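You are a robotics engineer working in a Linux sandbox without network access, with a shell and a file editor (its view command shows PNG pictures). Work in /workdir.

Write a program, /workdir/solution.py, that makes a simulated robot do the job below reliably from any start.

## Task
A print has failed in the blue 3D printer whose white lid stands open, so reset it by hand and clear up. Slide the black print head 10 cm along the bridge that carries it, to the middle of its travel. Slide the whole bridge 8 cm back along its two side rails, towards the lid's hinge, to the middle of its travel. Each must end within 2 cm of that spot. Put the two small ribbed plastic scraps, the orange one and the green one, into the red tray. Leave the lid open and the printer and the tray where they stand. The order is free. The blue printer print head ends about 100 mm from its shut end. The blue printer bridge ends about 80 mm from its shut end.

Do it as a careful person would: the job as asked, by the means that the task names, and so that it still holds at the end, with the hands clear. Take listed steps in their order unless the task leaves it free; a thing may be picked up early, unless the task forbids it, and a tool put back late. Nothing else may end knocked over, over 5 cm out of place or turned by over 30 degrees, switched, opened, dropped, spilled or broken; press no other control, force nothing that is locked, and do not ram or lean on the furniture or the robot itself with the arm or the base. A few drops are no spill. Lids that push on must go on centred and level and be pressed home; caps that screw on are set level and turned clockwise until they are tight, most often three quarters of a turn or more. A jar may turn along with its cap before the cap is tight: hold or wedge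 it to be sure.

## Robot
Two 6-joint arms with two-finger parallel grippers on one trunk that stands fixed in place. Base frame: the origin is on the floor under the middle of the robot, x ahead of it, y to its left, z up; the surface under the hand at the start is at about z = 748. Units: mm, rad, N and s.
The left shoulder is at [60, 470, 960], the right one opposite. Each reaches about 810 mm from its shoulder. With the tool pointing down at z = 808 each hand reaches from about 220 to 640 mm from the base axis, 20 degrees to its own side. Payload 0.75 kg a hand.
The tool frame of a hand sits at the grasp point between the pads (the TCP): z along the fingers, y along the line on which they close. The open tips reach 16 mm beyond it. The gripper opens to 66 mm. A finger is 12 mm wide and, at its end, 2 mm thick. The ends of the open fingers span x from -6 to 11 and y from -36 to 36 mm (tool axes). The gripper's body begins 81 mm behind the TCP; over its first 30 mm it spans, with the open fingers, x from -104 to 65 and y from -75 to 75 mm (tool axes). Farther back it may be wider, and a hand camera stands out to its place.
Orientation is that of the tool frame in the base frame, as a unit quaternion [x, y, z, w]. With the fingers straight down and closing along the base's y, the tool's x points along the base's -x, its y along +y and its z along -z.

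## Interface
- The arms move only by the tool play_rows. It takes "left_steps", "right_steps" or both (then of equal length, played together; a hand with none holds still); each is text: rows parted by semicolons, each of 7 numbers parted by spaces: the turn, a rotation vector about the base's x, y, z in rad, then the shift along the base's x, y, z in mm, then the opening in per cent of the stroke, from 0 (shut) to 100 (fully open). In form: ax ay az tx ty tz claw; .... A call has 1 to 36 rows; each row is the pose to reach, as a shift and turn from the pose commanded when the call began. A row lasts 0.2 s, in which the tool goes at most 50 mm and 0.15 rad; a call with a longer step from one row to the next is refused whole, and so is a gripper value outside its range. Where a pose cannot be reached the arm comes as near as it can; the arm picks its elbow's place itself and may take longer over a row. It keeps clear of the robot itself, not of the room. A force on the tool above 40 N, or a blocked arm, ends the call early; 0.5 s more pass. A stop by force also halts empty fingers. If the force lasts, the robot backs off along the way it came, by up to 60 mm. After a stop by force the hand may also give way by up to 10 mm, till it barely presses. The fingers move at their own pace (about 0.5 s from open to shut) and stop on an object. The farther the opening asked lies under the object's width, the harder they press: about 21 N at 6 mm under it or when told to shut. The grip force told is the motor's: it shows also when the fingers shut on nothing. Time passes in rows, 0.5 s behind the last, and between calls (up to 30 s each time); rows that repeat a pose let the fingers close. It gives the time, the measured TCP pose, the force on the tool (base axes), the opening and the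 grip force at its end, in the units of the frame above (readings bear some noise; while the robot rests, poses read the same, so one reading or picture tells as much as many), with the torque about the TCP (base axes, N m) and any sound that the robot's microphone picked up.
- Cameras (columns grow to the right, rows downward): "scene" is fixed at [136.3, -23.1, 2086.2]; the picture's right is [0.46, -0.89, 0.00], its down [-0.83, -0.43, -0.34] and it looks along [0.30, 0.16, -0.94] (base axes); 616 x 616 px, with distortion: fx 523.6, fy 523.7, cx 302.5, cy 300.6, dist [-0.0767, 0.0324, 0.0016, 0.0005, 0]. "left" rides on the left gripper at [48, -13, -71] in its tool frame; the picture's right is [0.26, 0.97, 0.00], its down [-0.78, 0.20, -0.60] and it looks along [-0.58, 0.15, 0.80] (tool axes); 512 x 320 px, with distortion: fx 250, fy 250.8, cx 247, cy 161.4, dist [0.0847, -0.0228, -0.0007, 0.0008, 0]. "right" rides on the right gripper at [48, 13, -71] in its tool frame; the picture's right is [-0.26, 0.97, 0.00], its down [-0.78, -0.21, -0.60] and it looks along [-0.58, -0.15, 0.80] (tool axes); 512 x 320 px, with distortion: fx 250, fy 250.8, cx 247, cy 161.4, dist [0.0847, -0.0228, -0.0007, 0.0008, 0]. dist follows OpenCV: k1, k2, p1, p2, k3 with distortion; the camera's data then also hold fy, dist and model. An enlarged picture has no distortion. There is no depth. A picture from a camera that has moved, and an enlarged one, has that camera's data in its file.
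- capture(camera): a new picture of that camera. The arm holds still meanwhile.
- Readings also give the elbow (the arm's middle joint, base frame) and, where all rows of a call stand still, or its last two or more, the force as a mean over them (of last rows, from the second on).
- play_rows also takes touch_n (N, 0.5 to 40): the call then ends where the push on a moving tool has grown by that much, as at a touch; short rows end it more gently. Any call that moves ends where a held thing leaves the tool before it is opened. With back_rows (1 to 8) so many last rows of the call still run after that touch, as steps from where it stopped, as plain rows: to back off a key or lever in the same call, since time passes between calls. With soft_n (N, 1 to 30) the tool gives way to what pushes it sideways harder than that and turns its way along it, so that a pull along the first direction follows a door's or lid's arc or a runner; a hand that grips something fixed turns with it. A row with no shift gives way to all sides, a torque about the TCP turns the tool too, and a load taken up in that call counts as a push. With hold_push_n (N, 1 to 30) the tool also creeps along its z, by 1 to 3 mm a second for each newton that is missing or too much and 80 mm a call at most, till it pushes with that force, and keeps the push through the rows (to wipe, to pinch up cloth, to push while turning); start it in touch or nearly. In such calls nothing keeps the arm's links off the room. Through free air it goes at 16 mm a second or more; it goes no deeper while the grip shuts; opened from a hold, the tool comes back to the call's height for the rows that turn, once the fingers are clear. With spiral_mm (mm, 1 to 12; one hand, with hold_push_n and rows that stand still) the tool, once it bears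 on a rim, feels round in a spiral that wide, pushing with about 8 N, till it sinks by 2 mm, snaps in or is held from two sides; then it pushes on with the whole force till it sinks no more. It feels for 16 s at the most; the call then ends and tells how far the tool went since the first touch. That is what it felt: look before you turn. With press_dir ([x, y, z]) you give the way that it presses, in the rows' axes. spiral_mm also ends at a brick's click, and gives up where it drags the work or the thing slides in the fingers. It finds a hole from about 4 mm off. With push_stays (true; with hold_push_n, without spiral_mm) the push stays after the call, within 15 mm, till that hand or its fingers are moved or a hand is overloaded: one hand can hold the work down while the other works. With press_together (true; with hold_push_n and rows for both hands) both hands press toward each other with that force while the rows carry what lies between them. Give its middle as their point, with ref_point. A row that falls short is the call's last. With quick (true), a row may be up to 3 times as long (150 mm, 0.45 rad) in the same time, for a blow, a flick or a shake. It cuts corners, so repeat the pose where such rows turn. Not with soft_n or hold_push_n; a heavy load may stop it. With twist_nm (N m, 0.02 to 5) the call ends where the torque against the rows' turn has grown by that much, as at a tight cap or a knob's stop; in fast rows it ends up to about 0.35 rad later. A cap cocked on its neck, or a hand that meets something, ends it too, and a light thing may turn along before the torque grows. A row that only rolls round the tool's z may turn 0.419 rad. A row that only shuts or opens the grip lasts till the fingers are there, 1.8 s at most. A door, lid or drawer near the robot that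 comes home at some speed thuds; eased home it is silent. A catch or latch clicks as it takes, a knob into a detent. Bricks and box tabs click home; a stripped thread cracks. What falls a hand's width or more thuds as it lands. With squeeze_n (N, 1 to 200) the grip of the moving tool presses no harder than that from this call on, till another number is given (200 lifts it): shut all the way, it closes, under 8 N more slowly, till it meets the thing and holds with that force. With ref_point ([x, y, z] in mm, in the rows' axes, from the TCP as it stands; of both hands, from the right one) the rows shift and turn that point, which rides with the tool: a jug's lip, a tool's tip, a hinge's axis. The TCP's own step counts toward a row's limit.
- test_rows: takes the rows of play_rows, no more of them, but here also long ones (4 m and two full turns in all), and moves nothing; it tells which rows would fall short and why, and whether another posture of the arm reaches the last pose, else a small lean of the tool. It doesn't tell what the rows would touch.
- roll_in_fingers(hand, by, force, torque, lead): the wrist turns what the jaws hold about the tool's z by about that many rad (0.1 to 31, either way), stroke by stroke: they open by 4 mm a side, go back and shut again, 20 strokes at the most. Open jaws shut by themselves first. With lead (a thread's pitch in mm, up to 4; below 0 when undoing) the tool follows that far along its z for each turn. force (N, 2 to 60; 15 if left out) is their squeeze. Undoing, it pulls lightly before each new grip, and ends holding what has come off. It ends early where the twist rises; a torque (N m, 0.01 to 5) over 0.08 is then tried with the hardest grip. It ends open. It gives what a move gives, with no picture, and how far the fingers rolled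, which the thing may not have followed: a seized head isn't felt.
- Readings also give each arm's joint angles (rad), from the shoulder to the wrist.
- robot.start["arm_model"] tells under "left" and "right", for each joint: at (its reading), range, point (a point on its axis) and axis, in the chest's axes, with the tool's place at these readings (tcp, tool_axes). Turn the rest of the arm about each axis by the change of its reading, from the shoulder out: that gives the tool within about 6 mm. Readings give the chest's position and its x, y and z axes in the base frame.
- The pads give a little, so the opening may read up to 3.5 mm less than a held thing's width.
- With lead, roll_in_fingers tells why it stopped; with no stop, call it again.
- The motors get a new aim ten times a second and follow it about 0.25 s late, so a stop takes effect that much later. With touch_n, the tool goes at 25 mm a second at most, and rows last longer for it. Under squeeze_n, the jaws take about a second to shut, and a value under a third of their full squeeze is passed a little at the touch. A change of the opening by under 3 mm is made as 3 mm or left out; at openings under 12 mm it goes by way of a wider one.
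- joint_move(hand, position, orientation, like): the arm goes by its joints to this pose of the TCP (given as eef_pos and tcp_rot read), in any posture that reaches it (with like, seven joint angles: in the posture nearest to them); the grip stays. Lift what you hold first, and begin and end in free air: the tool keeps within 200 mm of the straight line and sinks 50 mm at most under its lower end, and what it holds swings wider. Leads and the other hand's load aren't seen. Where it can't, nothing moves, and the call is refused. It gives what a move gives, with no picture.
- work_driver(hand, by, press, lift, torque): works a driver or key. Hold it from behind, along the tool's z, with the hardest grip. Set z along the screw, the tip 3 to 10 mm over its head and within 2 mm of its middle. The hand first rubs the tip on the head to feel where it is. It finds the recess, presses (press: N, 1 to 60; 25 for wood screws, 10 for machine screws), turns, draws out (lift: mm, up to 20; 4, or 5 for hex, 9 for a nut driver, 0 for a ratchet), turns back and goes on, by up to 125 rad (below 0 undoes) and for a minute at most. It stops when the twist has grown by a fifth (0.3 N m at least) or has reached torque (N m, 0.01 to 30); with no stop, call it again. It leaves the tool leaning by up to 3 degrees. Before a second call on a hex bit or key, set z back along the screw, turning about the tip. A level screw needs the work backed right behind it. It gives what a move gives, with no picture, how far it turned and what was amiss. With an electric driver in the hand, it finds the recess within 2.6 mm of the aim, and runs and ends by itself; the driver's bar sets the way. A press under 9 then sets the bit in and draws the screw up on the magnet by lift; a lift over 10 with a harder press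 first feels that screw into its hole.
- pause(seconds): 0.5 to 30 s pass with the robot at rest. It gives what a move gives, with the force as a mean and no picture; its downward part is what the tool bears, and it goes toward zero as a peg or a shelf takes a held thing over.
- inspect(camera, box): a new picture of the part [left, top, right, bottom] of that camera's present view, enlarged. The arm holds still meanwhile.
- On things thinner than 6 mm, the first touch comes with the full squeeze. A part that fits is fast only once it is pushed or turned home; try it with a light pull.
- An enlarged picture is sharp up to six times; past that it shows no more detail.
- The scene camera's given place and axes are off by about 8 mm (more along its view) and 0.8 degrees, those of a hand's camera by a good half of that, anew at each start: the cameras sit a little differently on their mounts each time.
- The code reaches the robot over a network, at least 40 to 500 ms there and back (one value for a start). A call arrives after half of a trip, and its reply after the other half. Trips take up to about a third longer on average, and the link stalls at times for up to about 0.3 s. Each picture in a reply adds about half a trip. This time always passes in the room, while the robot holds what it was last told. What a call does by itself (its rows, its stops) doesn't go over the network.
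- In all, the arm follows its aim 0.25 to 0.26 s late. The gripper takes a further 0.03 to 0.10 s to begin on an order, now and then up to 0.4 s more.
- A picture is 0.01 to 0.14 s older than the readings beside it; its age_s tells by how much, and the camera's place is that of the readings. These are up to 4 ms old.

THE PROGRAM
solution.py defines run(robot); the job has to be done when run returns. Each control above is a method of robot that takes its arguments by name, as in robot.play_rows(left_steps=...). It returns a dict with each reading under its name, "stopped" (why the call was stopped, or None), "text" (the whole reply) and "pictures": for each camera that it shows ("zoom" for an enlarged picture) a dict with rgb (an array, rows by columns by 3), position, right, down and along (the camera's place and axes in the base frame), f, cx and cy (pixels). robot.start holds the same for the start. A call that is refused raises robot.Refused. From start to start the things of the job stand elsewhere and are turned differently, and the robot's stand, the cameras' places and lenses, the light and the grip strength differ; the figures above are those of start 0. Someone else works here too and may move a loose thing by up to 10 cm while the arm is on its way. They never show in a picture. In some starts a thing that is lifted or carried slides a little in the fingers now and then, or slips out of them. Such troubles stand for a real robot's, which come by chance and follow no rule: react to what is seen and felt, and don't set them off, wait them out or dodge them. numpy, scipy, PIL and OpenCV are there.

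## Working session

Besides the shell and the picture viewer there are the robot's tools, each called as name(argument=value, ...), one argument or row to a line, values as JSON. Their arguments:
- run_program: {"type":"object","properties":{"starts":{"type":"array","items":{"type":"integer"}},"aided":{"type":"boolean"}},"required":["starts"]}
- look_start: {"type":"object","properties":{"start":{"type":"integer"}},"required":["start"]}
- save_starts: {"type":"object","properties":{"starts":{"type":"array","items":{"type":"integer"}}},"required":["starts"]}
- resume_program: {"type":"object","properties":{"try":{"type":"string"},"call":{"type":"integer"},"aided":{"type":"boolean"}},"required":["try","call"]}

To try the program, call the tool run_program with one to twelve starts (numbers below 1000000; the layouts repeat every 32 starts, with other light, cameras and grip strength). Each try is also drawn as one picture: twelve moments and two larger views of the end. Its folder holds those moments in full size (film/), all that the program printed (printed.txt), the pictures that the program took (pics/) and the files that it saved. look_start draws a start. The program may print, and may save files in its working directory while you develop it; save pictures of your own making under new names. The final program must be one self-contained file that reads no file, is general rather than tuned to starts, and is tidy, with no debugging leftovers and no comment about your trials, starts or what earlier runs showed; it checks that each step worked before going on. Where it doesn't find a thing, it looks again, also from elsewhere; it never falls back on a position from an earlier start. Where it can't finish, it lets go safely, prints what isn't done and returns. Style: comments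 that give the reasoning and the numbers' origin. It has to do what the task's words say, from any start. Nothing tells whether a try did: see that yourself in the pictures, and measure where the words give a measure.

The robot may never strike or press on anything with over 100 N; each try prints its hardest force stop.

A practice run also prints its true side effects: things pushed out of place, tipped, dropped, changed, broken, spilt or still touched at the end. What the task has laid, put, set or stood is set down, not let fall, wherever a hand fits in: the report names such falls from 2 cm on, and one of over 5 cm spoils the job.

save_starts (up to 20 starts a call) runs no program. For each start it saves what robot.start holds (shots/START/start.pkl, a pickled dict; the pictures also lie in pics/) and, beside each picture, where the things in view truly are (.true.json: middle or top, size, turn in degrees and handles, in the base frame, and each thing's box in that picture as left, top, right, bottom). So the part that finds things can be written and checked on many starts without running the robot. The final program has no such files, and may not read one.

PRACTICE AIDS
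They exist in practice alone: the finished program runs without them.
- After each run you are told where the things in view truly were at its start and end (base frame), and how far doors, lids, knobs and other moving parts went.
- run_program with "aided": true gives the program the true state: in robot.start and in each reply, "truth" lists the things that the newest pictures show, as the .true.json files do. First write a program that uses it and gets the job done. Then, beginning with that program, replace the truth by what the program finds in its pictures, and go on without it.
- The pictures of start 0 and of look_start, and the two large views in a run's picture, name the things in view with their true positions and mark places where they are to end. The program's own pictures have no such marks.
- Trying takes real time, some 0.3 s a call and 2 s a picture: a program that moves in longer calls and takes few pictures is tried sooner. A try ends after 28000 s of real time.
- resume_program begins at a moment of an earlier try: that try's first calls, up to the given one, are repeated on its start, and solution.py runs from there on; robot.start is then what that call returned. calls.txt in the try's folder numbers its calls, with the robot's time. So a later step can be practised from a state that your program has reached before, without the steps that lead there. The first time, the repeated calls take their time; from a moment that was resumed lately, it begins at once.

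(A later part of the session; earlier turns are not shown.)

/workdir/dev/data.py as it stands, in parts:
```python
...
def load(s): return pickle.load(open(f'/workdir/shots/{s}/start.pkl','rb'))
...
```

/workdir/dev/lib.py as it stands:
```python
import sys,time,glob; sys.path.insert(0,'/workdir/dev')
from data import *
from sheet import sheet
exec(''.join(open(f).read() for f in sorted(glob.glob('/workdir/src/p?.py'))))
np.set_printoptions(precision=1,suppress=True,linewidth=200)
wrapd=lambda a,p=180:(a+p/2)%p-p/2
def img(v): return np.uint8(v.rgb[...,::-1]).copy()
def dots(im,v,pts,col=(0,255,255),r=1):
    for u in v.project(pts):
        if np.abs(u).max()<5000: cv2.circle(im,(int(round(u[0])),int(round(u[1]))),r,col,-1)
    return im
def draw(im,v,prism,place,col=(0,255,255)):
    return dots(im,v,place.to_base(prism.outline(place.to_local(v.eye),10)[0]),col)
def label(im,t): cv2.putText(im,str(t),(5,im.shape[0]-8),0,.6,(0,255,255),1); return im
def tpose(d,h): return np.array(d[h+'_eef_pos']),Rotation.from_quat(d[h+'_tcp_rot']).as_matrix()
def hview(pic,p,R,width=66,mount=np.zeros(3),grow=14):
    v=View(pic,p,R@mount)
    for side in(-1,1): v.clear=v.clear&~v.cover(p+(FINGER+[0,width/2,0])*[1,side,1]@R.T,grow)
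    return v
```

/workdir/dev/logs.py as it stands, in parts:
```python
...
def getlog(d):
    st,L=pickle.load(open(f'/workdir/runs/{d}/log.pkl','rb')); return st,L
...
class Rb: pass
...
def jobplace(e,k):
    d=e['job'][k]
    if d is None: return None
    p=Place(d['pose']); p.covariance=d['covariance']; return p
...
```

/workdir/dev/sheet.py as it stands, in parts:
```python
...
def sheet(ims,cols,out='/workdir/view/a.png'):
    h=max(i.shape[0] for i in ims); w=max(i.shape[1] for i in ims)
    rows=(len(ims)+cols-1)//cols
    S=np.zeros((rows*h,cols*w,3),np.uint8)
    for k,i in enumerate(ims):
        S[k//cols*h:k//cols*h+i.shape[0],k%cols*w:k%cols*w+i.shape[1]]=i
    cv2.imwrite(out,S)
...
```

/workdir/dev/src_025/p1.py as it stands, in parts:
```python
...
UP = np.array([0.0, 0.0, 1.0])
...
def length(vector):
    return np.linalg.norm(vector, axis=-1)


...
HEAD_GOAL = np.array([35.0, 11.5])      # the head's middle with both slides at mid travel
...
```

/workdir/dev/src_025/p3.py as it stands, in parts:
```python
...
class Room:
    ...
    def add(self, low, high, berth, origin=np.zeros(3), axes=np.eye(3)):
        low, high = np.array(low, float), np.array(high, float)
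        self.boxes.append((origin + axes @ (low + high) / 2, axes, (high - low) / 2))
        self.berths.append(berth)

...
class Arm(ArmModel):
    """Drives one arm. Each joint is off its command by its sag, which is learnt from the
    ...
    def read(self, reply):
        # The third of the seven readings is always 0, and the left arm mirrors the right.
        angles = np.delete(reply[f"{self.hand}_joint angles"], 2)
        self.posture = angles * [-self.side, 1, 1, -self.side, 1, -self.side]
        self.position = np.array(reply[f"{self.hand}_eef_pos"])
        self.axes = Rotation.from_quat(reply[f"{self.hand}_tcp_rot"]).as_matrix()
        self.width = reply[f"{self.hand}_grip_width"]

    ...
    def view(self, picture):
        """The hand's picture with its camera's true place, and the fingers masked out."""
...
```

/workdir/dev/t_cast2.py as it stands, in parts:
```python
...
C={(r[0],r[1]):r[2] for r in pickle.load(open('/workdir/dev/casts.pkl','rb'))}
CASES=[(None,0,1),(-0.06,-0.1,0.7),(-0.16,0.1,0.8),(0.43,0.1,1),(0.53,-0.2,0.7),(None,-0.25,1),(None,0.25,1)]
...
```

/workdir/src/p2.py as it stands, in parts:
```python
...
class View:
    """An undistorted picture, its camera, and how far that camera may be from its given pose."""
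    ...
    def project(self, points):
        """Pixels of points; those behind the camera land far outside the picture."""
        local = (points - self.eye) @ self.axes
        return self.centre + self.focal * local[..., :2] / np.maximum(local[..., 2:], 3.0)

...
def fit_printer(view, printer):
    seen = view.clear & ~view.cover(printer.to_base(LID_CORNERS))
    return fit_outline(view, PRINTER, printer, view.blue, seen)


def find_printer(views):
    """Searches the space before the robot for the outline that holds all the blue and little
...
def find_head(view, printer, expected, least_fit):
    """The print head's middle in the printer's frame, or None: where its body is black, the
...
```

```bash
cd /workdir && cat > dev/t_cast3.py <<'E'
from t_cast2 import *
def tint(pic,s,cam,case):
    red,yel,gain=case; w=C.get((s,cam),0.2)
    g=np.exp([0 if red is None else 1.06*(red-w),0,-yel])*gain; g/=max(1,g.max())
    return dict(pic,rgb=np.clip(pic['rgb'].astype(np.float32)*g,0,255))
def run(d):
    st,L=getlog(d); s=int(d.split('start')[1]); out=[]; ref={}
    for ci,case in enumerate(CASES):
        r=Rb(); r.start=st; A={h:Arm(r,h) for h in('left','right')}
        V=[View(tint(st['pictures']['scene'],s,'scene',case))]+[A[h].view(tint(st['pictures'][h],s,h,case)) for h in A]
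        g=find_printer(V); fit=next(filter(None,(fit_printer(v,g) for v in V)),None); x=None if fit is None else fit[0].foot
        ref.setdefault('first',x); out.append((ci,'first',d,-1,x,ref['first']))
        for k,e in enumerate(L):
            if 'look_at_printer' not in e['by']: continue
            a=A['left']; a.read(e['read']); v=a.view(tint(e['pic'],s,'left',case)); fit=fit_printer(v,jobplace(e,'printer'))
            x=None if fit is None else fit[0].foot; ref.setdefault(('p',k),x); out.append((ci,'printer',d,k,x,ref['p',k]))
            ref.setdefault(('m',k),a.mount); out.append((ci,'mount',d,k,a.mount,ref['m',k]))
            T={t['name']:t.get('now') for t in e['truth']}
            if fit is None or 'blue printer print head' not in T or 'blue printer bridge' not in T: continue
            true=HEAD_GOAL+[100-T['blue printer print head'],T['blue printer bridge']-80]; near='slide' in e['by']
            h=find_head(fit[1],fit[0],true,0.55 if near else 0.75)
            if near and h is not None: h=np.array([true[0],h[1]])
            out.append((ci,'near' if near else 'head',d,k,h,true))
    return out
if __name__=='__main__':
    ds=[d for d in sorted(os.listdir('/workdir/runs')) if int(d[:3]) in(24,) and os.path.exists(f'/workdir/runs/{d}/log.pkl')]
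    R=sum(Pool(2).map(run,ds),[]); pickle.dump(R,open('pr.pkl','wb'))
    for ci,c in enumerate(CASES):
        print(c)
        for what in('first','printer','mount','head','near'):
            X=[r for r in R if r[0]==ci and r[1]==what]
            dev=[length(r[4][:2]-r[5][:2]) for r in X if r[4] is not None and r[5] is not None]
            print('   %-7s n %d found %d dev90 %.1f max %.1f'%(what,len(X),sum(r[4] is not None for r in X),*np.percentile(dev or [0],[90,100])))
E
cd dev && time python t_cast3.py
```

```text
HEAD [ -2.5 160.4] fit 1.03 second 0.83
HEAD [ -4.4 159.5] fit 1.04 second 0.93
HEAD [ -3.4 159.5] fit 1.04 second 0.88
HEAD [ -2.7 156.6] fit 1.04 second 0.71
HEAD [ -3.1 119.5] fit 1.05 second 0.88
HEAD [ -8.8 114. ] fit 0.84 second 0.57
HEAD [ 59.9 125.5] fit 1.13 second 0.96
HEAD [ 54.6 119.9] fit 0.89 second 0.58
HEAD [101.9  78. ] fit 0.96 second 0.77
HEAD [ -0.3 158.5] fit 0.92 second 0.91
HEAD [ -1.5 159.4] fit 0.98 second 0.80
HEAD [  0.  159.6] fit 0.97 second 0.81
HEAD [  0.1 156.6] fit 1.05 second 0.75
HEAD [ -0.7 119.5] fit 1.10 second 0.89
HEAD [ -4.5 115.4] fit 0.81 second 0.45
HEAD [ 60.1 124.8] fit 1.15 second 0.85
HEAD [ 58.1 120.4] fit 0.88 second 0.56
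HEAD [103.5  78.1] fit 0.91 second 0.82
HEAD [ -0.9 158.5] fit 0.96 second 0.94
HEAD [ -2.4 159.1] fit 1.00 second 0.82
HEAD [ -1.1 159.5] fit 0.97 second 0.85
HEAD [ -0.6 157.3] fit 1.10 second 0.80
HEAD [ -2.2 119.5] fit 1.07 second 0.95
HEAD [ -4.4 114.8] fit 0.77 second 0.56
HEAD [ 59.5 125.3] fit 1.18 second 0.91
HEAD [ 56.2 120. ] fit 0.91 second 0.52
HEAD [102.5  78.1] fit 0.89 second 0.79
HEAD [ -8.  160.3] fit 0.98 second 0.85
HEAD [ -2.6 157.5] fit 1.02 second 0.97
HEAD [ -5.9 157.5] fit 1.03 second 0.95
HEAD [ -7.5 160.9] fit 1.00 second 0.75
HEAD [ -8.  117.4] fit 1.08 second 0.86
HEAD [ -6.7 116.6] fit 0.76 second 0.52
HEAD [ 57.7 122.7] fit 1.05 second 0.85
HEAD [ 56.3 126.1] fit 0.85 second 0.55
HEAD [100.7  73.7] fit 1.11 second 0.88
HEAD [ -4.9 159.5] fit 1.03 second 0.84
HEAD [ -5.3 159.5] fit 1.04 second 0.96
HEAD [ -6.5 159.5] fit 1.07 second 0.92
HEAD [ -5.4 157.5] fit 1.02 second 0.76
HEAD [ -4.1 119.5] fit 1.04 second 0.89
HEAD [ -9.1 113.5] fit 0.83 second 0.55
HEAD [ 57.8 125.5] fit 1.06 second 0.95
HEAD [ 54.3 119.7] fit 0.90 second 0.62
HEAD [101.2  77.2] fit 1.07 second 0.81
HEAD [ -0.4 158.3] fit 0.99 second 0.95
HEAD [ -2.2 159.2] fit 1.01 second 0.80
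HEAD [ -1.7 159.3] fit 1.00 second 0.84
HEAD [ -0.3 156.8] fit 1.07 second 0.78
HEAD [ -1.8 119.4] fit 1.05 second 0.93
HEAD [ -4.1 114.7] fit 0.77 second 0.56
HEAD [ 60.  125.2] fit 1.18 second 0.91
HEAD [ 56.5 120.1] fit 0.89 second 0.52
HEAD [102.3  78.1] fit 0.90 second 0.79
HEAD [ -6.3 159.5] fit 0.99 second 0.85
HEAD [ -5.1 157.5] fit 1.03 second 0.96
HEAD [ -4.7 157.5] fit 1.05 second 0.97
HEAD [ -6.1 158.4] fit 1.04 second 0.71
HEAD [ -7.1 117.5] fit 1.07 second 0.90
HEAD [ -6.8 112.8] fit 0.83 second 0.56
HEAD [ 59.3 123.5] fit 1.08 second 0.92
HEAD [ 50.5 123.5] fit 0.82 second 0.60
HEAD [100.6  74.5] fit 1.07 second 0.89
HEAD [ -1.2 160.7] fit 1.03 second 0.84
HEAD [ -0.3 160.3] fit 1.11 second 0.84
HEAD [ -2.8 159.8] fit 1.10 second 0.91
HEAD [ -2.  160.1] fit 1.05 second 0.71
HEAD [-4.  75.9] fit 1.12 second 0.84
HEAD [-4.9 83.1] fit 0.76 second 0.42
HEAD [49.7 76.4] fit 1.00 second 0.83
HEAD [41.  80.1] fit 0.81 second 0.55
HEAD [100.   74.8] fit 1.01 second 0.84
HEAD [  4.6 160.4] fit 1.00 second 0.83
HEAD [  2.9 159.8] fit 1.10 second 0.78
HEAD [  2.6 160.3] fit 1.04 second 0.70
HEAD [  4.2 159.5] fit 1.08 second 0.73
HEAD [ 2.7 76.7] fit 1.05 second 0.94
HEAD [-7.3 83.4] fit 0.79 second 0.44
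HEAD [56.7 77.3] fit 1.08 second 0.76
HEAD [45.  81.9] fit 0.79 second 0.59
HEAD [101.5  74.6] fit 1.02 second 0.69
HEAD [  2.2 160.9] fit 0.98 second 0.91
HEAD [  0.6 160.3] fit 1.08 second 0.86
HEAD [  0.1 160.4] fit 1.03 second 0.84
HEAD [  1.1 159.7] fit 1.05 second 0.67
HEAD [-0.9 76.7] fit 0.97 second 0.90
HEAD [-7.7 83.7] fit 0.80 second 0.46
HEAD [54.7 76.9] fit 1.05 second 0.77
HEAD [41.3 80.4] fit 0.80 second 0.59
HEAD [99.8 74.9] fit 0.97 second 0.77
HEAD [ -7.9 160.6] fit 0.98 second 0.83
HEAD [ -1.6 161.8] fit 1.03 second 0.91
HEAD [ -4.7 159.9] fit 1.09 second 0.98
HEAD [ -7.4 159.5] fit 1.00 second 0.79
HEAD [-7.2 76.8] fit 1.02 second 0.73
HEAD [-1.  81.1] fit 0.64 second 0.50
HEAD [51.4 77.2] fit 0.99 second 0.75
HEAD [44.5 78.2] fit 0.67 second 0.59
HEAD [104.5  73.9] fit 1.07 second 0.79
HEAD [ -2.2 160.4] fit 1.01 second 0.83
HEAD [ -2.5 161.2] fit 1.08 second 0.88
HEAD [ -4.1 159.7] fit 1.11 second 0.96
HEAD [ -4.9 159.5] fit 1.05 second 0.72
HEAD [-5.6 75.9] fit 1.13 second 0.78
HEAD [-2.7 83. ] fit 0.76 second 0.48
HEAD [49.6 76.7] fit 1.02 second 0.82
HEAD [41.7 78.8] fit 0.79 second 0.57
HEAD [102.1  74.6] fit 1.08 second 0.82
HEAD [  3.3 161. ] fit 1.07 second 0.92
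HEAD [  1.2 160.1] fit 1.14 second 0.83
HEAD [  2.  160.5] fit 1.05 second 0.80
HEAD [  2.1 159.6] fit 1.06 second 0.69
HEAD [ 2.  76.6] fit 1.03 second 0.95
HEAD [-6.6 83.8] fit 0.79 second 0.43
HEAD [56.9 76.8] fit 1.09 second 0.77
HEAD [44.4 81.9] fit 0.79 second 0.57
HEAD [99.3 74.6] fit 0.99 second 0.76
HEAD [ -6.8 160.6] fit 1.00 second 0.84
HEAD [ -3.9 161.7] fit 1.04 second 0.93
HEAD [ -4.6 160.9] fit 1.08 second 0.95
HEAD [ -7.4 159.5] fit 1.04 second 0.78
HEAD [-7.3 76.7] fit 1.05 second 0.77
HEAD [-3.  81.4] fit 0.68 second 0.50
HEAD [49.1 77.5] fit 1.04 second 0.76
HEAD [40.1 79. ] fit 0.74 second 0.58
HEAD [104.5  74.6] fit 1.10 second 0.79
HEAD [ -4.8 159.5] fit 1.04 second 0.83
HEAD [ -7.2 159.5] fit 1.13 second 0.88
HEAD [ -5.9 159.5] fit 1.13 second 0.93
HEAD [ -5.6 156.7] fit 1.04 second 0.76
HEAD [-3.3 80.4] fit 1.04 second 0.79
HEAD [-3.2 84.5] fit 0.78 second 0.42
HEAD [54.8 81.1] fit 1.13 second 0.80
HEAD [56.  79.7] fit 0.83 second 0.65
HEAD [98.8 78.3] fit 1.09 second 0.84
HEAD [  2.1 160.2] fit 0.97 second 0.93
HEAD [ -1.4 159. ] fit 1.04 second 0.84
HEAD [ -1.8 159.2] fit 1.05 second 0.96
HEAD [  1.8 157.5] fit 1.10 second 0.72
HEAD [-3.  80.5] fit 1.04 second 0.96
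HEAD [-5.2 85.2] fit 0.82 second 0.42
HEAD [56.1 82.3] fit 1.08 second 0.95
HEAD [56.7 79.4] fit 0.86 second 0.61
HEAD [99.8 79.1] fit 0.98 second 0.96
HEAD [ -4.9 160. ] fit 0.97 second 0.88
HEAD [ -6.4 159.3] fit 1.05 second 0.83
HEAD [ -5.7 159.5] fit 1.05 second 0.84
HEAD [ -6.  157.1] fit 1.05 second 0.72
HEAD [-4.  80.3] fit 0.99 second 0.82
HEAD [-5.9 83.6] fit 0.79 second 0.49
HEAD [55.8 82. ] fit 1.06 second 0.81
HEAD [54.8 80.4] fit 0.88 second 0.57
HEAD [98.7 78.6] fit 0.97 second 0.78
HEAD [ -8.7 159.4] fit 1.01 second 0.82
HEAD [ -8.5 159.3] fit 1.05 second 0.89
HEAD [ -2.9 159.5] fit 1.03 second 0.97
HEAD [ -1.2 155.7] fit 0.85 second 0.79
HEAD [-8.1 80.6] fit 0.98 second 0.77
HEAD [ 2.1 83. ] fit 0.61 second 0.43
HEAD [58.1 81.5] fit 1.05 second 0.75
HEAD [58.6 81.5] fit 0.71 second 0.52
HEAD [99.7 77.8] fit 1.03 second 0.76
HEAD [ -7.3 159.5] fit 1.05 second 0.83
HEAD [ -6.6 159.5] fit 1.12 second 0.90
HEAD [ -6.2 159.5] fit 1.12 second 0.97
HEAD [ -6.8 157.2] fit 0.98 second 0.75
HEAD [-5.9 80.1] fit 1.03 second 0.84
HEAD [-2.3 84.6] fit 0.73 second 0.42
HEAD [55.5 80.4] fit 1.10 second 0.78
HEAD [53.4 82.5] fit 0.77 second 0.62
HEAD [99.1 78.3] fit 1.09 second 0.82
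HEAD [  1.1 160.3] fit 1.02 second 0.85
HEAD [ -3.  159.2] fit 1.08 second 0.74
HEAD [ -2.6 159.3] fit 1.08 second 0.85
HEAD [ -1.  157.5] fit 1.10 second 0.74
HEAD [-2.8 80.3] fit 1.04 second 0.89
HEAD [-5.4 85. ] fit 0.83 second 0.49
HEAD [56.2 81.9] fit 1.11 second 0.87
HEAD [56.1 79.7] fit 0.84 second 0.62
HEAD [98.1 78.7] fit 1.01 second 0.93
HEAD [ -1.1 163.8] fit 0.75 second 0.69
HEAD [  6.8 163.7] fit 0.75 second 0.69
HEAD [  8.8 164.6] fit 0.74 second 0.72
HEAD [ -2.6 163.2] fit 0.87 second 0.69
HEAD [-2.9 90.3] fit 0.77 second 0.72
HEAD [ 0.4 82.9] fit 0.63 second 0.41
HEAD [54.3 80.5] fit 1.02 second 0.77
HEAD [55. 82.] fit 0.76 second 0.63
HEAD [97.1 83.2] fit 1.06 second 0.77
HEAD [ -4.6 158.4] fit 1.03 second 0.81
HEAD [ -3.7 159.4] fit 1.02 second 0.92
HEAD [ -4.5 159.5] fit 1.06 second 0.88
HEAD [ -5.  158.5] fit 1.09 second 0.79
HEAD [-7.2 74.7] fit 1.10 second 0.90
HEAD [-6.8 78.3] fit 0.75 second 0.49
HEAD [49.4 79.4] fit 0.92 second 0.86
HEAD [29.2 85. ] fit 0.74 second 0.69
HEAD [88.4 84.5] fit 1.05 second 0.78
HEAD [86.8 87.9] fit 0.91 second 0.65
HEAD [100.1  78.8] fit 1.13 second 0.83
HEAD [  5.4 160.2] fit 0.95 second 0.91
HEAD [ -0.1 158.7] fit 0.98 second 0.82
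HEAD [ -1.6 160.2] fit 1.03 second 0.84
HEAD [ -0.3 158.1] fit 1.07 second 0.77
HEAD [-2.3 74.3] fit 0.93 second 0.90
HEAD [-3.4 75.6] fit 0.78 second 0.40
HEAD [47.1 79. ] fit 0.94 second 0.83
HEAD [34.9 82.8] fit 0.78 second 0.69
HEAD [82.1 85.5] fit 1.07HEAD [ -7.2 157.2] fit 0.99 second 0.73
HEAD [ -6.6 157.5] fit 1.07 second 0.92
HEAD [ -2.8 159.5] fit 1.04 second 0.89
HEAD [ -6.7 157.5] fit 0.98 second 0.66
HEAD [-3.2 75.8] fit 1.07 second 0.78
HEAD [-3.7 80.4] fit 0.74 second 0.53
HEAD [51.1 78.5] fit 1.12 second 0.79
HEAD [49.6 80.2] fit 0.80 second 0.56
HEAD [93.8 78.9] fit 1.07 second 0.76
HEAD [  1.6 158.1] fit 0.92 second 0.80
HEAD [ -1.5 157. ] fit 0.95 second 0.72
HEAD [  0.8 159.1] fit 0.94 second 0.70
HEAD [  0.9 157.6] fit 1.02 second 0.76
HEAD [-6.7 74.9] fit 1.09 second 0.88
HEAD [-4.2 81.1] fit 0.74 second 0.48
HEAD [51.4 77.8] fit 1.10 second 0.75
HEAD [49.  80.3] fit 0.80 second 0.69
HEAD [98.2 79.6] fit 1.06 second 0.70
HEAD [ -4.6 158.2] fit 0.93 second 0.75
HEAD [ -3.7 157.2] fit 0.98 second 0.83
HEAD [ -0.1 159.3] fit 0.97 second 0.85
HEAD [ -3.1 157.3] fit 1.04 second 0.72
HEAD [-6.9 75.3] fit 1.13 second 0.79
HEAD [-4.6 81. ] fit 0.74 second 0.50
HEAD [52.2 78.1] fit 1.13 second 0.72
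HEAD [48.2 81. ] fit 0.82 second 0.60
HEAD [94.3 79.6] fit 0.96 second 0.69
HEAD [ -8.  156.2] fit 0.99 second 0.70
HEAD [ -6.7 157.5] fit 1.04 second 0.92
HEAD [ -1.5 159.5] fit 1.02 second 0.90
HEAD [ -5.  164.3] fit 0.86 second 0.69
HEAD [-1.8 76.2] fit 0.97 second 0.78
HEAD [-0.6 78.9] fit 0.63 second 0.56
HEAD [50.8 78.8] fit 1.05 second 0.81
HEAD [52.6 79.8] fit 0.71 second 0.60
HEAD [94.5 78.3] fit 1.00 second 0.80
HEAD [ -7.4 156.7] fit 0.98 second 0.75
HEAD [ -6.1 157.5] fit 1.06 second 0.94
HEAD [ -3.5 159.5] fit 1.05 second 0.89
HEAD [ -7.  157.6] fit 0.98 second 0.68
HEAD [-1.8 75.8] fit 1.02 second 0.73
HEAD [-5.4 79.7] fit 0.74 second 0.54
HEAD [50.9 78.5] fit 1.11 second 0.79
HEAD [49.9 80.1] fit 0.79 second 0.61
HEAD [94.5 78.5] fit 1.08 second 0.76
HEAD [ -3.4 158.1] fit 0.99 second 0.77
HEAD [ -3.2 157.3] fit 1.04 second 0.85
HEAD [  0.1 159.1] fit 1.00 second 0.74
HEAD [ -1.9 157.5] fit 1.07 second 0.77
HEAD [-6.3 75.3] fit 1.15 second 0.78
HEAD [-4.4 80.9] fit 0.75 second 0.50
HEAD [52.1 78.1] fit 1.15 second 0.72
HEAD [49.  80.6] fit 0.80 second 0.59
HEAD [94.8 79.6] fit 1.05 second 0.74
HEAD [ -9.  157.5] fit 0.96 second 0.67
HEAD [ -7.4 157.5] fit 1.02 second 0.93
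HEAD [ -0.2 159.5] fit 1.01 second 0.91
HEAD [ -5.8 164.8] fit 0.85 second 0.67
HEAD [-1. 76.] fit 0.92 second 0.75
HEAD [ 3.3 78.3] fit 0.62 second 0.56
HEAD [51.1 79.1] fit 1.02 second 0.81
HEAD [52.4 79.7] fit 0.71 second 0.59
HEAD [94.6 78.8] fit 0.99 second 0.80
HEAD [ -1.5 159.8] fit 1.04 second 0.77
HEAD [ -4.2 160.6] fit 1.10 second 0.88
HEAD [ -3.2 160.9] fit 1.09 second 0.89
HEAD [ -3.1 159.3] fit 1.08 second 0.74
HEAD [ -3.7 119.5] fit 1.10 second 0.95
HEAD [ -7.4 123.3] fit 0.84 second 0.47
HEAD [ 51.9 126.9] fit 1.18 second 0.82
HEAD [ 47.4 131.2] fit 0.86 second 0.65
HEAD [93.1 79.1] fit 1.09 second 0.82
HEAD [  5.3 161. ] fit 1.01 second 0.91
HEAD [ -0.2 160.3] fit 1.03 second 0.76
HEAD [  1.3 159.6] fit 1.13 second 0.74
HEAD [  2.5 159.5] fit 1.09 second 0.70
HEAD [  4.3 119. ] fit 1.14 second 0.82
HEAD [ -4.6 122.8] fit 0.86 second 0.46
HEAD [ 53.9 126.4] fit 1.16 second 0.94
HEAD [ 54.2 128.1] fit 0.89 second 0.66
HEAD [98.3 78.3] fit 0.98 second 0.89
HEAD [ -5.3 159.9] fit 0.93 second 0.89
HEAD [ -6.  160.5] fit 1.03 second 0.82
HEAD [ -4.2 160.7] fit 1.03 second 0.84
HEAD [ -4.1 159.5] fit 1.02 second 0.74
HEAD [ -6.2 119.5] fit 1.08 second 0.92
HEAD [ -7.4 123.8] fit 0.83 second 0.47
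HEAD [ 52.7 127.5] fit 1.19 second 0.83
HEAD [ 46.8 131.2] fit 0.91 second 0.67
HEAD [91.3 78.8] fit 0.93 second 0.82
HEAD [ -8.1 159.2] fit 1.03 second 0.93
HEAD [ -7.3 160.5] fit 1.06 second 0.96
HEAD [ -5.  160.6] fit 1.07 second 0.98
HEAD [ -5.3 159.5] fit 1.00 second 0.77
HEAD [ -4.8 119.5] fit 0.98 second 0.86
HEAD [ -0.1 126.3] fit 0.66 second 0.43
HEAD [ 49.3 126.7] fit 0.95 second 0.74
HEAD [ 50.1 131.4] fit 0.83 second 0.70
HEAD [94.5 78.6] fit 1.04 second 0.71
HEAD [ -5.8 159.6] fit 1.02 second 0.86
HEAD [ -7.1 160. ] fit 1.10 second 0.94
HEAD [ -4.8 161. ] fit 1.10 second 0.95
HEAD [ -4.4 159.6] fit 1.04 second 0.76
HEAD [ -4.7 119.5] fit 1.04 second 0.91
HEAD [ -7.9 124. ] fit 0.81 second 0.48
HEAD [ 50.9 126.5] fit 1.06 second 0.76
HEAD [ 48.3 131.6] fit 0.85 second 0.66
HEAD [92.3 78.6] fit 1.13 second 0.76
HEAD [  2.  160.4] fit 1.04 second 0.85
HEAD [ -1.8 160.3] fit 1.06 second 0.82
HEAD [  0.8 159.8] fit 1.13 second 0.80
HEAD [  0.4 159.4] fit 1.08 second 0.78
HEAD [  2.2 119.5] fit 1.17 second 0.85
HEAD [ -5.2 122.8] fit 0.86 second 0.46
HEAD [ 54.6 126.8] fit 1.20 second 0.87
HEAD [ 53.6 128.5] fit 0.88 second 0.64
HEAD [93.5 78.5] fit 0.98 second 0.85
HEAD [105.7 163.3] fit 0.93 second 0.84
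HEAD [  9.4 163.2] fit 0.75 second 0.68
HEAD [ 19.1 164.8] fit 0.80 second 0.72
HEAD [ -5.1 165.3] fit 0.94 second 0.78
HEAD [ -2.  147.8] fit 0.70 second 0.67
HEAD [ -5.9 126.3] fit 0.70 second 0.42
HEAD [ 46.7 130.5] fit 0.87 second 0.64
HEAD [ 49.5 132. ] fit 0.81 second 0.66
HEAD [88.3 80.7] fit 1.02 second 0.73
HEAD [ -4.9 158.5] fit 0.97 second 0.80
HEAD [ -0.9 158.4] fit 1.02 second 0.89
HEAD [ -4.4 159.5] fit 1.11 second 0.93
HEAD [ -0.1 156.9] fit 0.97 second 0.73
HEAD [-4.8 80.6] fit 1.17 second 0.85
HEAD [-1.2 79.5] fit 0.73 second 0.44
HEAD [59.  81.8] fit 1.03 second 0.79
HEAD [55.6 79.3] fit 0.85 second 0.66
HEAD [95.9 80.5] fit 1.11 second 0.74
HEAD [  1.2 159.7] fit 0.99 second 0.85
HEAD [  0.5 159. ] fit 1.01 second 0.70
HEAD [  1.1 159.3] fit 0.99 second 0.72
HEAD [  2.9 156.2] fit 1.10 second 0.72
HEAD [-2.7 80. ] fit 1.02 second 0.86
HEAD [-2.  79.7] fit 0.71 second 0.47
HEAD [55.8 80.6] fit 1.08 second 0.72
HEAD [55.2 79.5] fit 0.84 second 0.66
HEAD [97.2 80.3] fit 0.94 second 0.77
HEAD [ -4.1 158.7] fit 0.95 second 0.76
HEAD [ -0.5 158.7] fit 0.96 second 0.85
HEAD [ -4.  159.5] fit 1.03 second 0.85
HEAD [  0.3 156.7] fit 1.07 second 0.71
HEAD [-4.3 80.4] fit 1.03 second 0.82
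HEAD [-1.6 79.5] fit 0.73 second 0.47
HEAD [59.8 81. ] fit 1.02 second 0.76
HEAD [54.1 79.2] fit 0.86 second 0.64
HEAD [97.  80.4] fit 0.96 second 0.79
HEAD [ -8.9 157.4] fit 1.01 second 0.82
HEAD [ -2.1 157.8] fit 0.95 second 0.90
HEAD [ -1.3 159.5] fit 0.99 second 0.96
HEAD [  4.8 154.7] fit 0.75 second 0.74
HEAD [-6.9 80.8] fit 1.04 second 0.83
HEAD [ 6.3 83.3] fit 0.52 second 0.44
HEAD [54.9 81. ] fit 0.93 second 0.82
HEAD [60.6 80.6] fit 0.65 second 0.53
HEAD [99.  80.8] fit 1.05 second 0.73
HEAD [ -8.5 157.8] fit 1.00 second 0.82
HEAD [ -3.8 158.4] fit 0.98 second 0.87
HEAD [ -3.2 159.5] fit 1.08 second 0.96
HEAD [ -1.8 156.9] fit 0.89 second 0.73
HEAD [-5.3 80.8] fit 1.20 second 0.85
HEAD [-0.4 81.3] fit 0.63 second 0.42
HEAD [57. 81.] fit 1.03 second 0.79
HEAD [52.5 81.4] fit 0.76 second 0.58
HEAD [97.3 80.5] fit 1.12 second 0.77
HEAD [ -1.5 158.8] fit 1.00 second 0.76
HEAD [ -1.1 158.6] fit 1.01 second 0.83
HEAD [ -0.3 159.4] fit 1.04 second 0.85
< truncated lines 383-458 >
...[56.9 86.1] fit 0.97 second 0.75
HEAD [52.2 88.5] fit 0.76 second 0.58
HEAD [100.4  78.8] fit 1.08 second 0.83
HEAD [ -1.3 158.4] fit 0.98 second 0.76
HEAD [ -1.4 158.4] fit 1.08 second 0.91
HEAD [ -0.3 160.7] fit 1.06 second 0.90
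HEAD [ -0.7 161.7] fit 1.06 second 0.79
HEAD [-1.2 72.4] fit 0.95 second 0.75
HEAD [-6.7 80.8] fit 0.74 second 0.41
HEAD [51.3 76.1] fit 1.06 second 0.67
HEAD [46.8 83.8] fit 0.81 second 0.63
HEAD [93.6 80.5] fit 1.07 second 0.80
HEAD [  3.7 158.6] fit 1.03 second 0.75
HEAD [  1.6 158.5] fit 1.07 second 0.73
HEAD [  3.2 159.7] fit 1.10 second 0.71
HEAD [  5.3 161.5] fit 1.11 second 0.65
HEAD [ 0.2 71.5] fit 0.99 second 0.78
HEAD [-5.  78.8] fit 0.79 second 0.42
HEAD [49.2 75.2] fit 1.06 second 0.74
HEAD [47.6 82. ] fit 0.87 second 0.71
HEAD [94.2 80.4] fit 0.99 second 0.76
HEAD [ -5.1 158.3] fit 0.90 second 0.90
HEAD [ -3.1 158.1] fit 1.02 second 0.80
HEAD [ -2.3 160.7] fit 0.95 second 0.81
HEAD [ -2.3 161.9] fit 1.04 second 0.77
HEAD [-6.6 72.4] fit 0.81 second 0.80
HEAD [-5.1 82.2] fit 0.76 second 0.41
HEAD [50.1 77.3] fit 0.94 second 0.79
HEAD [48.7 85.1] fit 0.83 second 0.72
HEAD [94.7 80.4] fit 0.87 second 0.75
HEAD [ -5.7 157.5] fit 0.99 second 0.85
HEAD [ -4.  159.3] fit 1.05 second 0.97
HEAD [ -2.  160.7] fit 1.04 second 0.89
HEAD [ -3.2 161.5] fit 1.04 second 0.80
HEAD [-4.8 72.7] fit 1.04 second 0.81
HEAD [-2.9 81.3] fit 0.73 second 0.38
HEAD [50.5 76.5] fit 1.01 second 0.66
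HEAD [48.6 84.2] fit 0.77 second 0.63
HEAD [95.  80.4] fit 1.07 second 0.75
HEAD [ -3.7 158.1] fit 0.99 second 0.75
HEAD [ -2.8 158.3] fit 1.08 second 0.92
HEAD [ -0.5 160.7] fit 1.06 second 0.83
HEAD [ -1.7 161.4] fit 1.05 second 0.76
HEAD [-1.8 72.6] fit 0.97 second 0.74
HEAD [-3.5 81.4] fit 0.75 second 0.41
HEAD [52.1 76.1] fit 1.08 second 0.69
HEAD [46.8 83.8] fit 0.82 second 0.63
HEAD [93.6 80.3] fit 1.08 second 0.75
HEAD [  2.6 159.2] fit 1.08 second 0.81
HEAD [  0.1 157.9] fit 1.11 second 0.89
HEAD [  0.4 160.3] fit 1.08 second 0.79
HEAD [  3.8 161.2] fit 1.09 second 0.77
HEAD [-2.  71.9] fit 0.92 second 0.78
HEAD [-5.4 78.8] fit 0.79 second 0.41
HEAD [50.7 75.6] fit 1.10 second 0.80
HEAD [48.7 81.3] fit 0.84 second 0.71
HEAD [93.2 80.4] fit 0.99 second 0.79
HEAD [ 40.2 171.5] fit 0.78 second 0.70
HEAD [  7.3 167.5] fit 0.95 second 0.80
HEAD [  8.7 169.5] fit 0.96 second 0.82
HEAD [ -8.1 166.8] fit 0.93 second 0.75
HEAD [-0.7 82.6] fit 0.70 second 0.63
HEAD [ 3.9 80.8] fit 0.52 second 0.39
HEAD [40.9 84.5] fit 0.83 second 0.72
HEAD [52.8 82.8] fit 0.70 second 0.59
HEAD [90.5 87.7] fit 0.91 second 0.66
HEAD [ -4.2 158.4] fit 0.96 second 0.80
HEAD [ -5.6 157.8] fit 1.03 second 0.79
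HEAD [ -2.9 160.8] fit 1.11 second 0.90
HEAD [ -6.8 159.7] fit 1.01 second 0.71
HEAD [-7.7 81.5] fit 1.20 second 0.90
HEAD [-5.8 86.8] fit 0.73 second 0.41
HEAD [55.2 85.6] fit 1.14 second 0.90
HEAD [50.6 83.9] fit 0.84 second 0.64
HEAD [57.9 88.8] fit 1.18 second 0.86
HEAD [54.1 98.6] fit 0.74 second 0.46
HEAD [104.9  80.1] fit 1.18 second 0.97
HEAD [ -0.  158.9] fit 0.93 second 0.72
HEAD [ -3.3 157.8] fit 1.04 second 0.72
HEAD [ -1.  159.7] fit 1.05 second 0.80
HEAD [ -2.5 159.5] fit 1.08 second 0.64
HEAD [ 1.2 81.5] fit 1.12 second 0.89
HEAD [-5.2 86.6] fit 0.74 second 0.39
HEAD [54.4 86.1] fit 1.14 second 0.90
HEAD [51.9 84.4] fit 0.87 second 0.57
HEAD [58.  89.5] fit 1.21 second 0.77
HEAD [57.3 88.4] fit 0.82 second 0.57
HEAD [95.4 80.9] fit 1.03 second 0.92
HEAD [ -4.  158.3] fit 0.93 second 0.87
HEAD [ -6.3 158. ] fit 1.03 second 0.74
HEAD [ -3.4 160.4] fit 1.06 second 0.84
HEAD [ -4.7 159.5] fit 1.07 second 0.71
HEAD [-4.  81.4] fit 1.03 second 0.96
HEAD [-6.3 86.9] fit 0.71 second 0.39
HEAD [54.9 86.1] fit 1.14 second 0.76
HEAD [50.5 84. ] fit 0.87 second 0.58
HEAD [57.1 89.4] fit 1.22 second 0.79
HEAD [54.4 97.7] fit 0.73 second 0.52
HEAD [109.3  80.8] fit 1.11 second 0.95
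HEAD [ -8.4 158.4] fit 1.01 second 0.79
HEAD [ -5.3 158.7] fit 0.94 second 0.85
HEAD [ -4.9 161.5] fit 1.03 second 0.86
HEAD [ -5.  163.8] fit 0.80 second 0.74
HEAD [-8.5 81.4] fit 1.05 second 0.80
HEAD [-4.1 86.8] fit 0.61 second 0.42
HEAD [55.2 85. ] fit 1.10 second 0.89
HEAD [55.4 83.2] fit 0.75 second 0.52
HEAD [59.5 88. ] fit 1.13 second 0.84
HEAD [62.2 94.7] fit 0.62 second 0.38
HEAD [103.8  79.5] fit 1.18 second 0.97
HEAD [ -6.8 158.1] fit 0.99 second 0.76
HEAD [ -8.1 157.6] fit 1.03 second 0.82
HEAD [ -3.6 160.7] fit 1.04 second 0.89
HEAD [ -7.7 158.9] fit 0.95 second 0.68
HEAD [-8.9 80.6] fit 1.18 second 0.87
HEAD [-5.3 86.6] fit 0.71 second 0.42
HEAD [54.2 84.5] fit 1.12 second 0.86
HEAD [52.1 83.6] fit 0.83 second 0.60
HEAD [58.4 88.2] fit 1.11 second 0.81
HEAD [57.4 97.5] fit 0.68 second 0.48
HEAD [105.   79.5] fit 1.12 second 0.92
HEAD [ -2.2 158.9] fit 0.99 second 0.81
HEAD [ -4.4 157.7] fit 1.06 second 0.72
HEAD [ -1. 160.] fit 1.08 second 0.70
HEAD [ -3.3 159.5] fit 1.08 second 0.66
HEAD [-1.8 81.2] fit 1.10 second 0.92
HEAD [-5.8 86.8] fit 0.74 second 0.41
HEAD [55.2 86. ] fit 1.13 second 0.76
HEAD [51.3 84.2] fit 0.88 second 0.58
HEAD [57.1 89.4] fit 1.18 second 0.78
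HEAD [56.4 88.5] fit 0.81 second 0.56
HEAD [97.1 81. ] fit 1.06 second 0.88
HEAD [ -8.7 158.2] fit 1.00 second 0.81
HEAD [ -6.9 158.6] fit 0.95 second 0.82
HEAD [ -5.1 161.2] fit 1.00 second 0.86
HEAD [  4.3 160.7] fit 0.76 second 0.76
HEAD [-9.7 81.8] fit 1.12 second 0.84
HEAD [-8.1 86.5] fit 0.61 second 0.44
HEAD [53.9 85.2] fit 1.11 second 0.90
HEAD [51.7 83.7] fit 0.78 second 0.57
HEAD [57.6 87.8] fit 1.15 second 0.88
HEAD [59.2 96.4] fit 0.66 second 0.44
HEAD [103.4  79.5] fit 1.18 second 0.95
 second 0.82
HEAD [89.6 88.1] fit 0.92 second 0.70
HEAD [102.4  78.1] fit 0.92 second 0.83
HEAD [  0.5 159.6] fit 0.96 second 0.86
HEAD [ -2.7 159.1] fit 1.00 second 0.83
HEAD [ -2.5 159.7] fit 1.04 second 0.84
HEAD [ -2.6 158.4] fit 1.10 second 0.79
HEAD [-5.8 74.6] fit 0.97 second 0.90
HEAD [-6.3 77. ] fit 0.73 second 0.41
HEAD [49.8 79.3] fit 0.95 second 0.84
HEAD [32.9 84.2] fit 0.70 second 0.66
HEAD [83.5 85.4] fit 1.06 second 0.81
HEAD [88.5 88. ] fit 0.89 second 0.68
HEAD [100.5  78.4] fit 0.98 second 0.78
HEAD [ -8.2 158.9] fit 1.03 second 0.78
HEAD [ -0.3 157.5] fit 1.03 second 0.96
HEAD [ -9.3 158. ] fit 1.02 second 0.94
HEAD [ -7.6 157.8] fit 0.98 second 0.76
HEAD [-6.3 71.4] fit 0.87 second 0.70
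HEAD [-6.  76.9] fit 0.68 second 0.55
HEAD [-9.3 76.2] fit 0.86 second 0.77
HEAD [43.1 81.3] fit 0.68 second 0.63
HEAD [89.2 80.7] fit 1.09 second 0.77
HEAD [91.3 87.8] fit 0.87 second 0.65
HEAD [100.8  73.9] fit 1.06 second 0.80
HEAD [ -4.8 159.5] fit 0.99 second 0.85
HEAD [ -4.  159.5] fit 1.03 second 0.94
HEAD [ -5.3 159.5] fit 1.05 second 0.92
HEAD [ -6.6 158.5] fit 1.05 second 0.81
HEAD [-8.2 74.5] fit 1.09 second 0.91
HEAD [-8.1 78.5] fit 0.77 second 0.49
HEAD [44.4 79.6] fit 0.87 second 0.87
HEAD [24.3 85.5] fit 0.72 second 0.69
HEAD [89.2 83.7] fit 1.03 second 0.71
HEAD [87.8 87.8] fit 0.91 second 0.58
HEAD [99.4 76.7] fit 1.14 second 0.83
HEAD [  1.7 159.8] fit 0.99 second 0.84
HEAD [ -2.2 159.1] fit 1.01 second 0.83
HEAD [ -2.3 159.5] fit 1.08 second 0.82
HEAD [ -2.6 158.2] fit 1.10 second 0.77
HEAD [-5.4 74.5] fit 0.99 second 0.90
HEAD [-3.8 75.3] fit 0.74 second 0.36
HEAD [49.3 79.3] fit 0.96 second 0.86
HEAD [35.9 83. ] fit 0.74 second 0.67
HEAD [83.7 85.2] fit 1.05 second 0.81
HEAD [88.7 88.2] fit 0.91 second 0.73
HEAD [100.3  78.3] fit 1.01 second 0.81
HEAD [ -7.5 159.5] fit 1.02 second 0.87
HEAD [ -4.5 157.5] fit 1.03 second 0.95
HEAD [ -8.1 157.8] fit 1.04 second 0.92
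HEAD [ -7.6 158.1] fit 1.05 second 0.78
HEAD [-8.4 71.5] fit 0.97 second 0.78
HEAD [-7.9 78.2] fit 0.75 second 0.53
HEAD [33.5 80.7] fit 0.87 second 0.85
HEAD [26.5 82.6] fit 0.72 second 0.67
HEAD [90.2 84.3] fit 1.06 second 0.73
HEAD [90.4 87.9] fit 0.93 second 0.62
HEAD [101.5  77.5] fit 1.06 second 0.78
HEAD [  0.4 158.5] fit 0.97 second 0.79
HEAD [ -1.3 157.5] fit 1.14 second 0.94
HEAD [  0.7 159.5] fit 1.17 second 0.92
HEAD [ -2.6 157.2] fit 1.10 second 0.78
HEAD [ -0.2 122.1] fit 1.10 second 0.87
HEAD [ -4.6 123.5] fit 0.81 second 0.49
HEAD [ 53.7 130.4] fit 1.19 second 0.83
HEAD [ 47.8 129.7] fit 0.88 second 0.60
HEAD [95.6 81.9] fit 1.00 second 0.76
HEAD [  3.  159.6] fit 0.99 second 0.71
HEAD [  1.8 158.5] fit 1.08 second 0.78
HEAD [  2.6 159.5] fit 1.17 second 0.74
HEAD [  3.  158.2] fit 1.07 second 0.71
HEAD [  2.2 121.7] fit 1.19 second 0.89
HEAD [  0.2 120.5] fit 0.88 second 0.49
HEAD [ 53.9 131.2] fit 1.17 second 0.86
HEAD [ 53.6 128.2] fit 0.90 second 0.65
HEAD [96.2 81.5] fit 1.03 second 0.86
HEAD [  2.3 159. ] fit 0.92 second 0.78
HEAD [ -1.1 158.1] fit 1.12 second 0.86
HEAD [  0.5 159.5] fit 1.17 second 0.87
HEAD [ -0.3 158.2] fit 1.07 second 0.76
HEAD [ -0.3 122.4] fit 1.13 second 0.83
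HEAD [ -2.3 123.3] fit 0.86 second 0.51
HEAD [ 53.3 130.5] fit 1.16 second 0.80
HEAD [ 53.  128.1] fit 0.89 second 0.62
HEAD [97.8 80.9] fit 0.96 second 0.78
HEAD [ -6.4 157.8] fit 1.03 second 0.82
HEAD [  3.5 158.2] fit 1.02 second 0.80
HEAD [ -4.  159.6] fit 1.09 second 0.95
HEAD [ -5.3 157. ] fit 1.04 second 0.77
HEAD [ -2.6 121.5] fit 1.07 second 0.93
HEAD [ -1.4 125.2] fit 0.72 second 0.47
HEAD [ 51.3 129.9] fit 1.19 second 0.92
HEAD [ 48.2 129.7] fit 0.78 second 0.59
HEAD [96.8 81.5] fit 1.01 second 0.70
HEAD [ -3.4 158.4] fit 0.95 second 0.76
HEAD [ -0.  157.6] fit 1.10 second 0.96
HEAD [ -0.1 159.5] fit 1.11 second 0.99
HEAD [ -3.7 156.5] fit 1.07 second 0.73
HEAD [ -0.4 121.5] fit 1.07 second 0.85
HEAD [ -4.4 124.4] fit 0.78 second 0.51
HEAD [ 52.6 130.2] fit 1.14 second 0.88
HEAD [ 47.8 129.8] fit 0.87 second 0.59
HEAD [95.9 81.1] fit 1.01 second 0.79
HEAD [  6.4 159.1] fit 1.00 second 0.73
HEAD [  0.3 158.4] fit 1.13 second 0.83
HEAD [  0.7 159.5] fit 1.19 second 0.86
HEAD [  0.9 158.1] fit 1.08 second 0.78
HEAD [  0.7 122. ] fit 1.17 second 0.82
HEAD [  0.8 120.5] fit 0.89 second 0.54
HEAD [ 53.3 130.3] fit 1.16 second 0.80
HEAD [ 53.  128.2] fit 0.89 second 0.63
HEAD [98.8 81.5] fit 1.02 second 0.78
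HEAD [ -5.1 158.1] fit 0.99 second 0.78
HEAD [  3.2 157.9] fit 1.04 second 0.85
HEAD [ -3.5 159.6] fit 1.09 second 0.99
HEAD [ -5.5 156.8] fit 1.09 second 0.76
HEAD [ -3.  121.5] fit 1.07 second 0.92
HEAD [ -4.8 125.5] fit 0.75 second 0.50
HEAD [ 51.6 130.1] fit 1.17 second 0.91
HEAD [ 47.4 130. ] fit 0.82 second 0.58
HEAD [96.7 81.8] fit 1.03 second 0.75
HEAD [ -0.8 159. ] fit 1.19 second 0.77
HEAD [ -2.  158.5] fit 1.08 second 0.82
HEAD [ -1.  160.6] fit 1.10 second 0.73
HEAD [  2.6 159.5] fit 1.10 second 0.74
HEAD [-0.8 77.9] fit 1.20 second 0.96
HEAD [-4.3 86.9] fit 0.80 second 0.54
HEAD [53.  79.5] fit 1.16 second 0.85
HEAD [48.6 86.7] fit 0.82 second 0.68
HEAD [89.  81.4] fit 1.22 second 0.86
HEAD [88.  88.7] fit 0.89 second 0.64
HEAD [95.8 79.7] fit 1.24 second 0.84
HEAD [  2.4 158.3] fit 1.03 second 0.81
HEAD [  3.9 158.5] fit 1.05 second 0.69
HEAD [  3.1 160.5] fit 1.02 second 0.67
HEAD [  8.5 159.2] fit 1.10 second 0.72
HEAD [ 3.3 77.3] fit 1.04 second 0.94
HEAD [-4.6 82.7] fit 0.80 second 0.40
HEAD [49.2 78.7] fit 1.13 second 0.76
HEAD [49.5 87.2] fit 0.83 second 0.69
HEAD [85.5 81.2] fit 1.04 second 0.81
HEAD [86.8 87.9] fit 0.89 second 0.61
HEAD [94.5 80.3] fit 0.98 second 0.81
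HEAD [  1.2 158. ] fit 1.14 second 0.71
HEAD [  2.3 158.2] fit 1.05 second 0.72
HEAD [  1.8 160.5] fit 1.04 second 0.64
HEAD [  3.8 159.5] fit 1.11 second 0.74
HEAD [ 2.6 78. ] fit 1.09 second 0.97
HEAD [-3.9 86.4] fit 0.81 second 0.48
HEAD [51.  78.7] fit 1.16 second 0.79
HEAD [48.8 87.2] fit 0.83 second 0.73
HEAD [85.8 81.3] fit 1.04 second 0.85
HEAD [87.1 88.5] fit 0.88 second 0.55
HEAD [95.3 80.2] fit 1.10 second 0.80
HEAD [ -8.8 158.3] fit 0.96 second 0.77
HEAD [ -7.1 158.8] fit 1.04 second 0.88
HEAD [ -3.7 160.6] fit 1.04 second 0.93
HEAD [ -2.  160.2] fit 0.92 second 0.67
HEAD [-7.2 78.2] fit 1.19 second 0.88
HEAD [-7.5 86.9] fit 0.75 second 0.52
HEAD [48.6 80.3] fit 1.11 second 0.91
HEAD [48.3 86.2] fit 0.75 second 0.59
HEAD [89.  80.7] fit 1.16 second 0.84
HEAD [88.7 88.3] fit 0.79 second 0.56
HEAD [96.7 80. ] fit 1.08 second 0.78
HEAD [ -5.6 159. ] fit 1.13 second 0.75
HEAD [ -4.7 158.3] fit 1.06 second 0.88
HEAD [ -1.8 160.4] fit 1.08 second 0.87
HEAD [ -1.6 159.5] fit 1.10 second 0.74
HEAD [-4.  78.4] fit 1.22 second 0.92
HEAD [-4.2 86.7] fit 0.80 second 0.54
HEAD [53.1 79.4] fit 1.16 second 0.86
HEAD [48.2 86.5] fit 0.81 second 0.65
HEAD [89.1 81. ] fit 1.22 second 0.81
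HEAD [87.5 88.7] fit 0.88 second 0.56
HEAD [96.2 79.5] fit 1.23 second 0.82
HEAD [  0.9 157.9] fit 1.20 second 0.71
HEAD [  2.5 158.4] fit 1.07 second 0.75
HEAD [  0.6 160.5] fit 1.07 second 0.62
HEAD [  4.4 159.5] fit 1.11 second 0.83
HEAD [ 2.5 77.8] fit 1.14 second 0.98
HEAD [-3.9 87.1] fit 0.82 second 0.41
HEAD [51.5 78.7] fit 1.17 second 0.75
HEAD [49.  87.1] fit 0.83 second 0.73
HEAD [86.2 81.5] fit 1.07 second 0.86
HEAD [87.3 88.7] fit 0.87 second 0.53
HEAD [95.4 80.3] fit 1.13 second 0.82
HEAD [ -7.6 158.8] fit 1.06 second 0.75
HEAD [ -6.1 158.7] fit 1.05 second 0.89
HEAD [ -2.7 160.7] fit 1.06 second 0.91
HEAD [ -2.2 160.1] fit 0.97 second 0.70
HEAD [-6.8 78.5] fit 1.18 second 0.87
HEAD [-6.7 86.5] fit 0.77 second 0.51
HEAD [50.7 80.4] fit 1.10 second 0.89
HEAD [47.5 86.7] fit 0.78 second 0.61
HEAD [89.4 81.7] fit 1.20 second 0.88
HEAD [88.2 88.5] fit 0.83 second 0.58
HEAD [96.8 80.2] fit 1.12 second 0.80
(None, 0, 1)
   first   n 12 found 12 dev90 0.0 max 0.0
   printer n 114 found 114 dev90 0.0 max 0.0
   mount   n 114 found 114 dev90 0.0 max 0.0
   head    n 75 found 75 dev90 7.1 max 16.5
   near    n 39 found 39 dev90 8.6 max 12.2
(-0.06, -0.1, 0.7)
   first   n 12 found 12 dev90 11.8 max 17.6
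   printer n 114 found 114 dev90 1.0 max 4.7
   mount   n 114 found 114 dev90 0.3 max 0.4
   head    n 75 found 75 dev90 5.3 max 14.3
   near    n 39 found 39 dev90 6.5 max 8.6
(-0.16, 0.1, 0.8)
   first   n 12 found 12 dev90 10.5 max 23.9
   printer n 114 found 114 dev90 0.6 max 3.8
   mount   n 114 found 114 dev90 0.3 max 0.4
   head    n 75 found 75 dev90 6.2 max 16.9
   near    n 39 found 39 dev90 8.7 max 11.3
(0.43, 0.1, 1)
   first   n 12 found 12 dev90 25.5 max 48.0
   printer n 114 found 114 dev90 2.0 max 9.4
   mount   n 114 found 114 dev90 0.4 max 0.6
   head    n 75 found 75 dev90 8.6 max 42.4
   near    n 39 found 38 dev90 8.3 max 9.6
(0.53, -0.2, 0.7)
   first   n 12 found 12 dev90 8.0 max 55.0
   printer n 114 found 114 dev90 0.4 max 4.1
   mount   n 114 found 114 dev90 0.3 max 0.5
   head    n 75 found 75 dev90 7.6 max 11.5
   near    n 39 found 39 dev90 8.6 max 11.1
(None, -0.25, 1)
   first   n 12 found 12 dev90 12.3 max 22.4
   printer n 114 found 114 dev90 1.0 max 3.8
   mount   n 114 found 114 dev90 0.3 max 0.5
   head    n 75 found 75 dev90 5.3 max 16.4
   near    n 39 found 39 dev90 6.6 max 9.8
(None, 0.25, 1)
   first   n 12 found 9 dev90 47.9 max 51.9
   printer n 114 found 114 dev90 2.6 max 20.4
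   mount   n 114 found 114 dev90 0.3 max 0.5
   head    n 75 found 70 dev90 10.0 max 105.7
   near    n 39 found 38 dev90 7.9 max 10.0
real	1m39.867s
user	3m2.697s
sys	0m12.434s
```

```bash
cd /workdir/dev && cat > t_cast4.py <<'E'
from t_cast3 import *
R=pickle.load(open('new.pkl','rb')); ims=[]; seen=set()
X=[r for r in R if r[1]=='orange' and r[5] is not None and ((r[7] or 0)>35 or r[6] is None or length(r[5][:2]-r[6][:2])>25) and r[0] in(0,1,3,5,6)]
for r in X:
    key=(r[2],r[3],tuple(np.int32(r[5][:2]/30)))
    if key in seen: continue
    seen.add(key)
    e=[e for e in pickle.load(open(f'tv/{r[2]}.pkl','rb')) if e['k']==r[3]][0]
    pic=tint(e['pic'],int(r[2].split('start')[1]),e['cam'],CASES[r[0]])
    v=View(pic) if e['cam']=='scene' else hview(pic,e['p'],e['R'],e['w'],e['mount'],6)
    u=np.int32(v.project(r[5]+8*UP)); im=img(v); cv2.circle(im,tuple(map(int,u)),22,(255,255,0),1)
    x0,y0=np.clip(u-80,0,np.array(v.clear.shape[::-1])-160)
    ims.append(label(cv2.resize(im[y0:y0+160,x0:x0+160],(220,220)),f"c{r[0]} {r[2][9:]} {r[3]} {e['by'][-2][:5]}"))
print(len(ims)); sheet(ims[:35],7)
E
python t_cast4.py
```

```text
31
```

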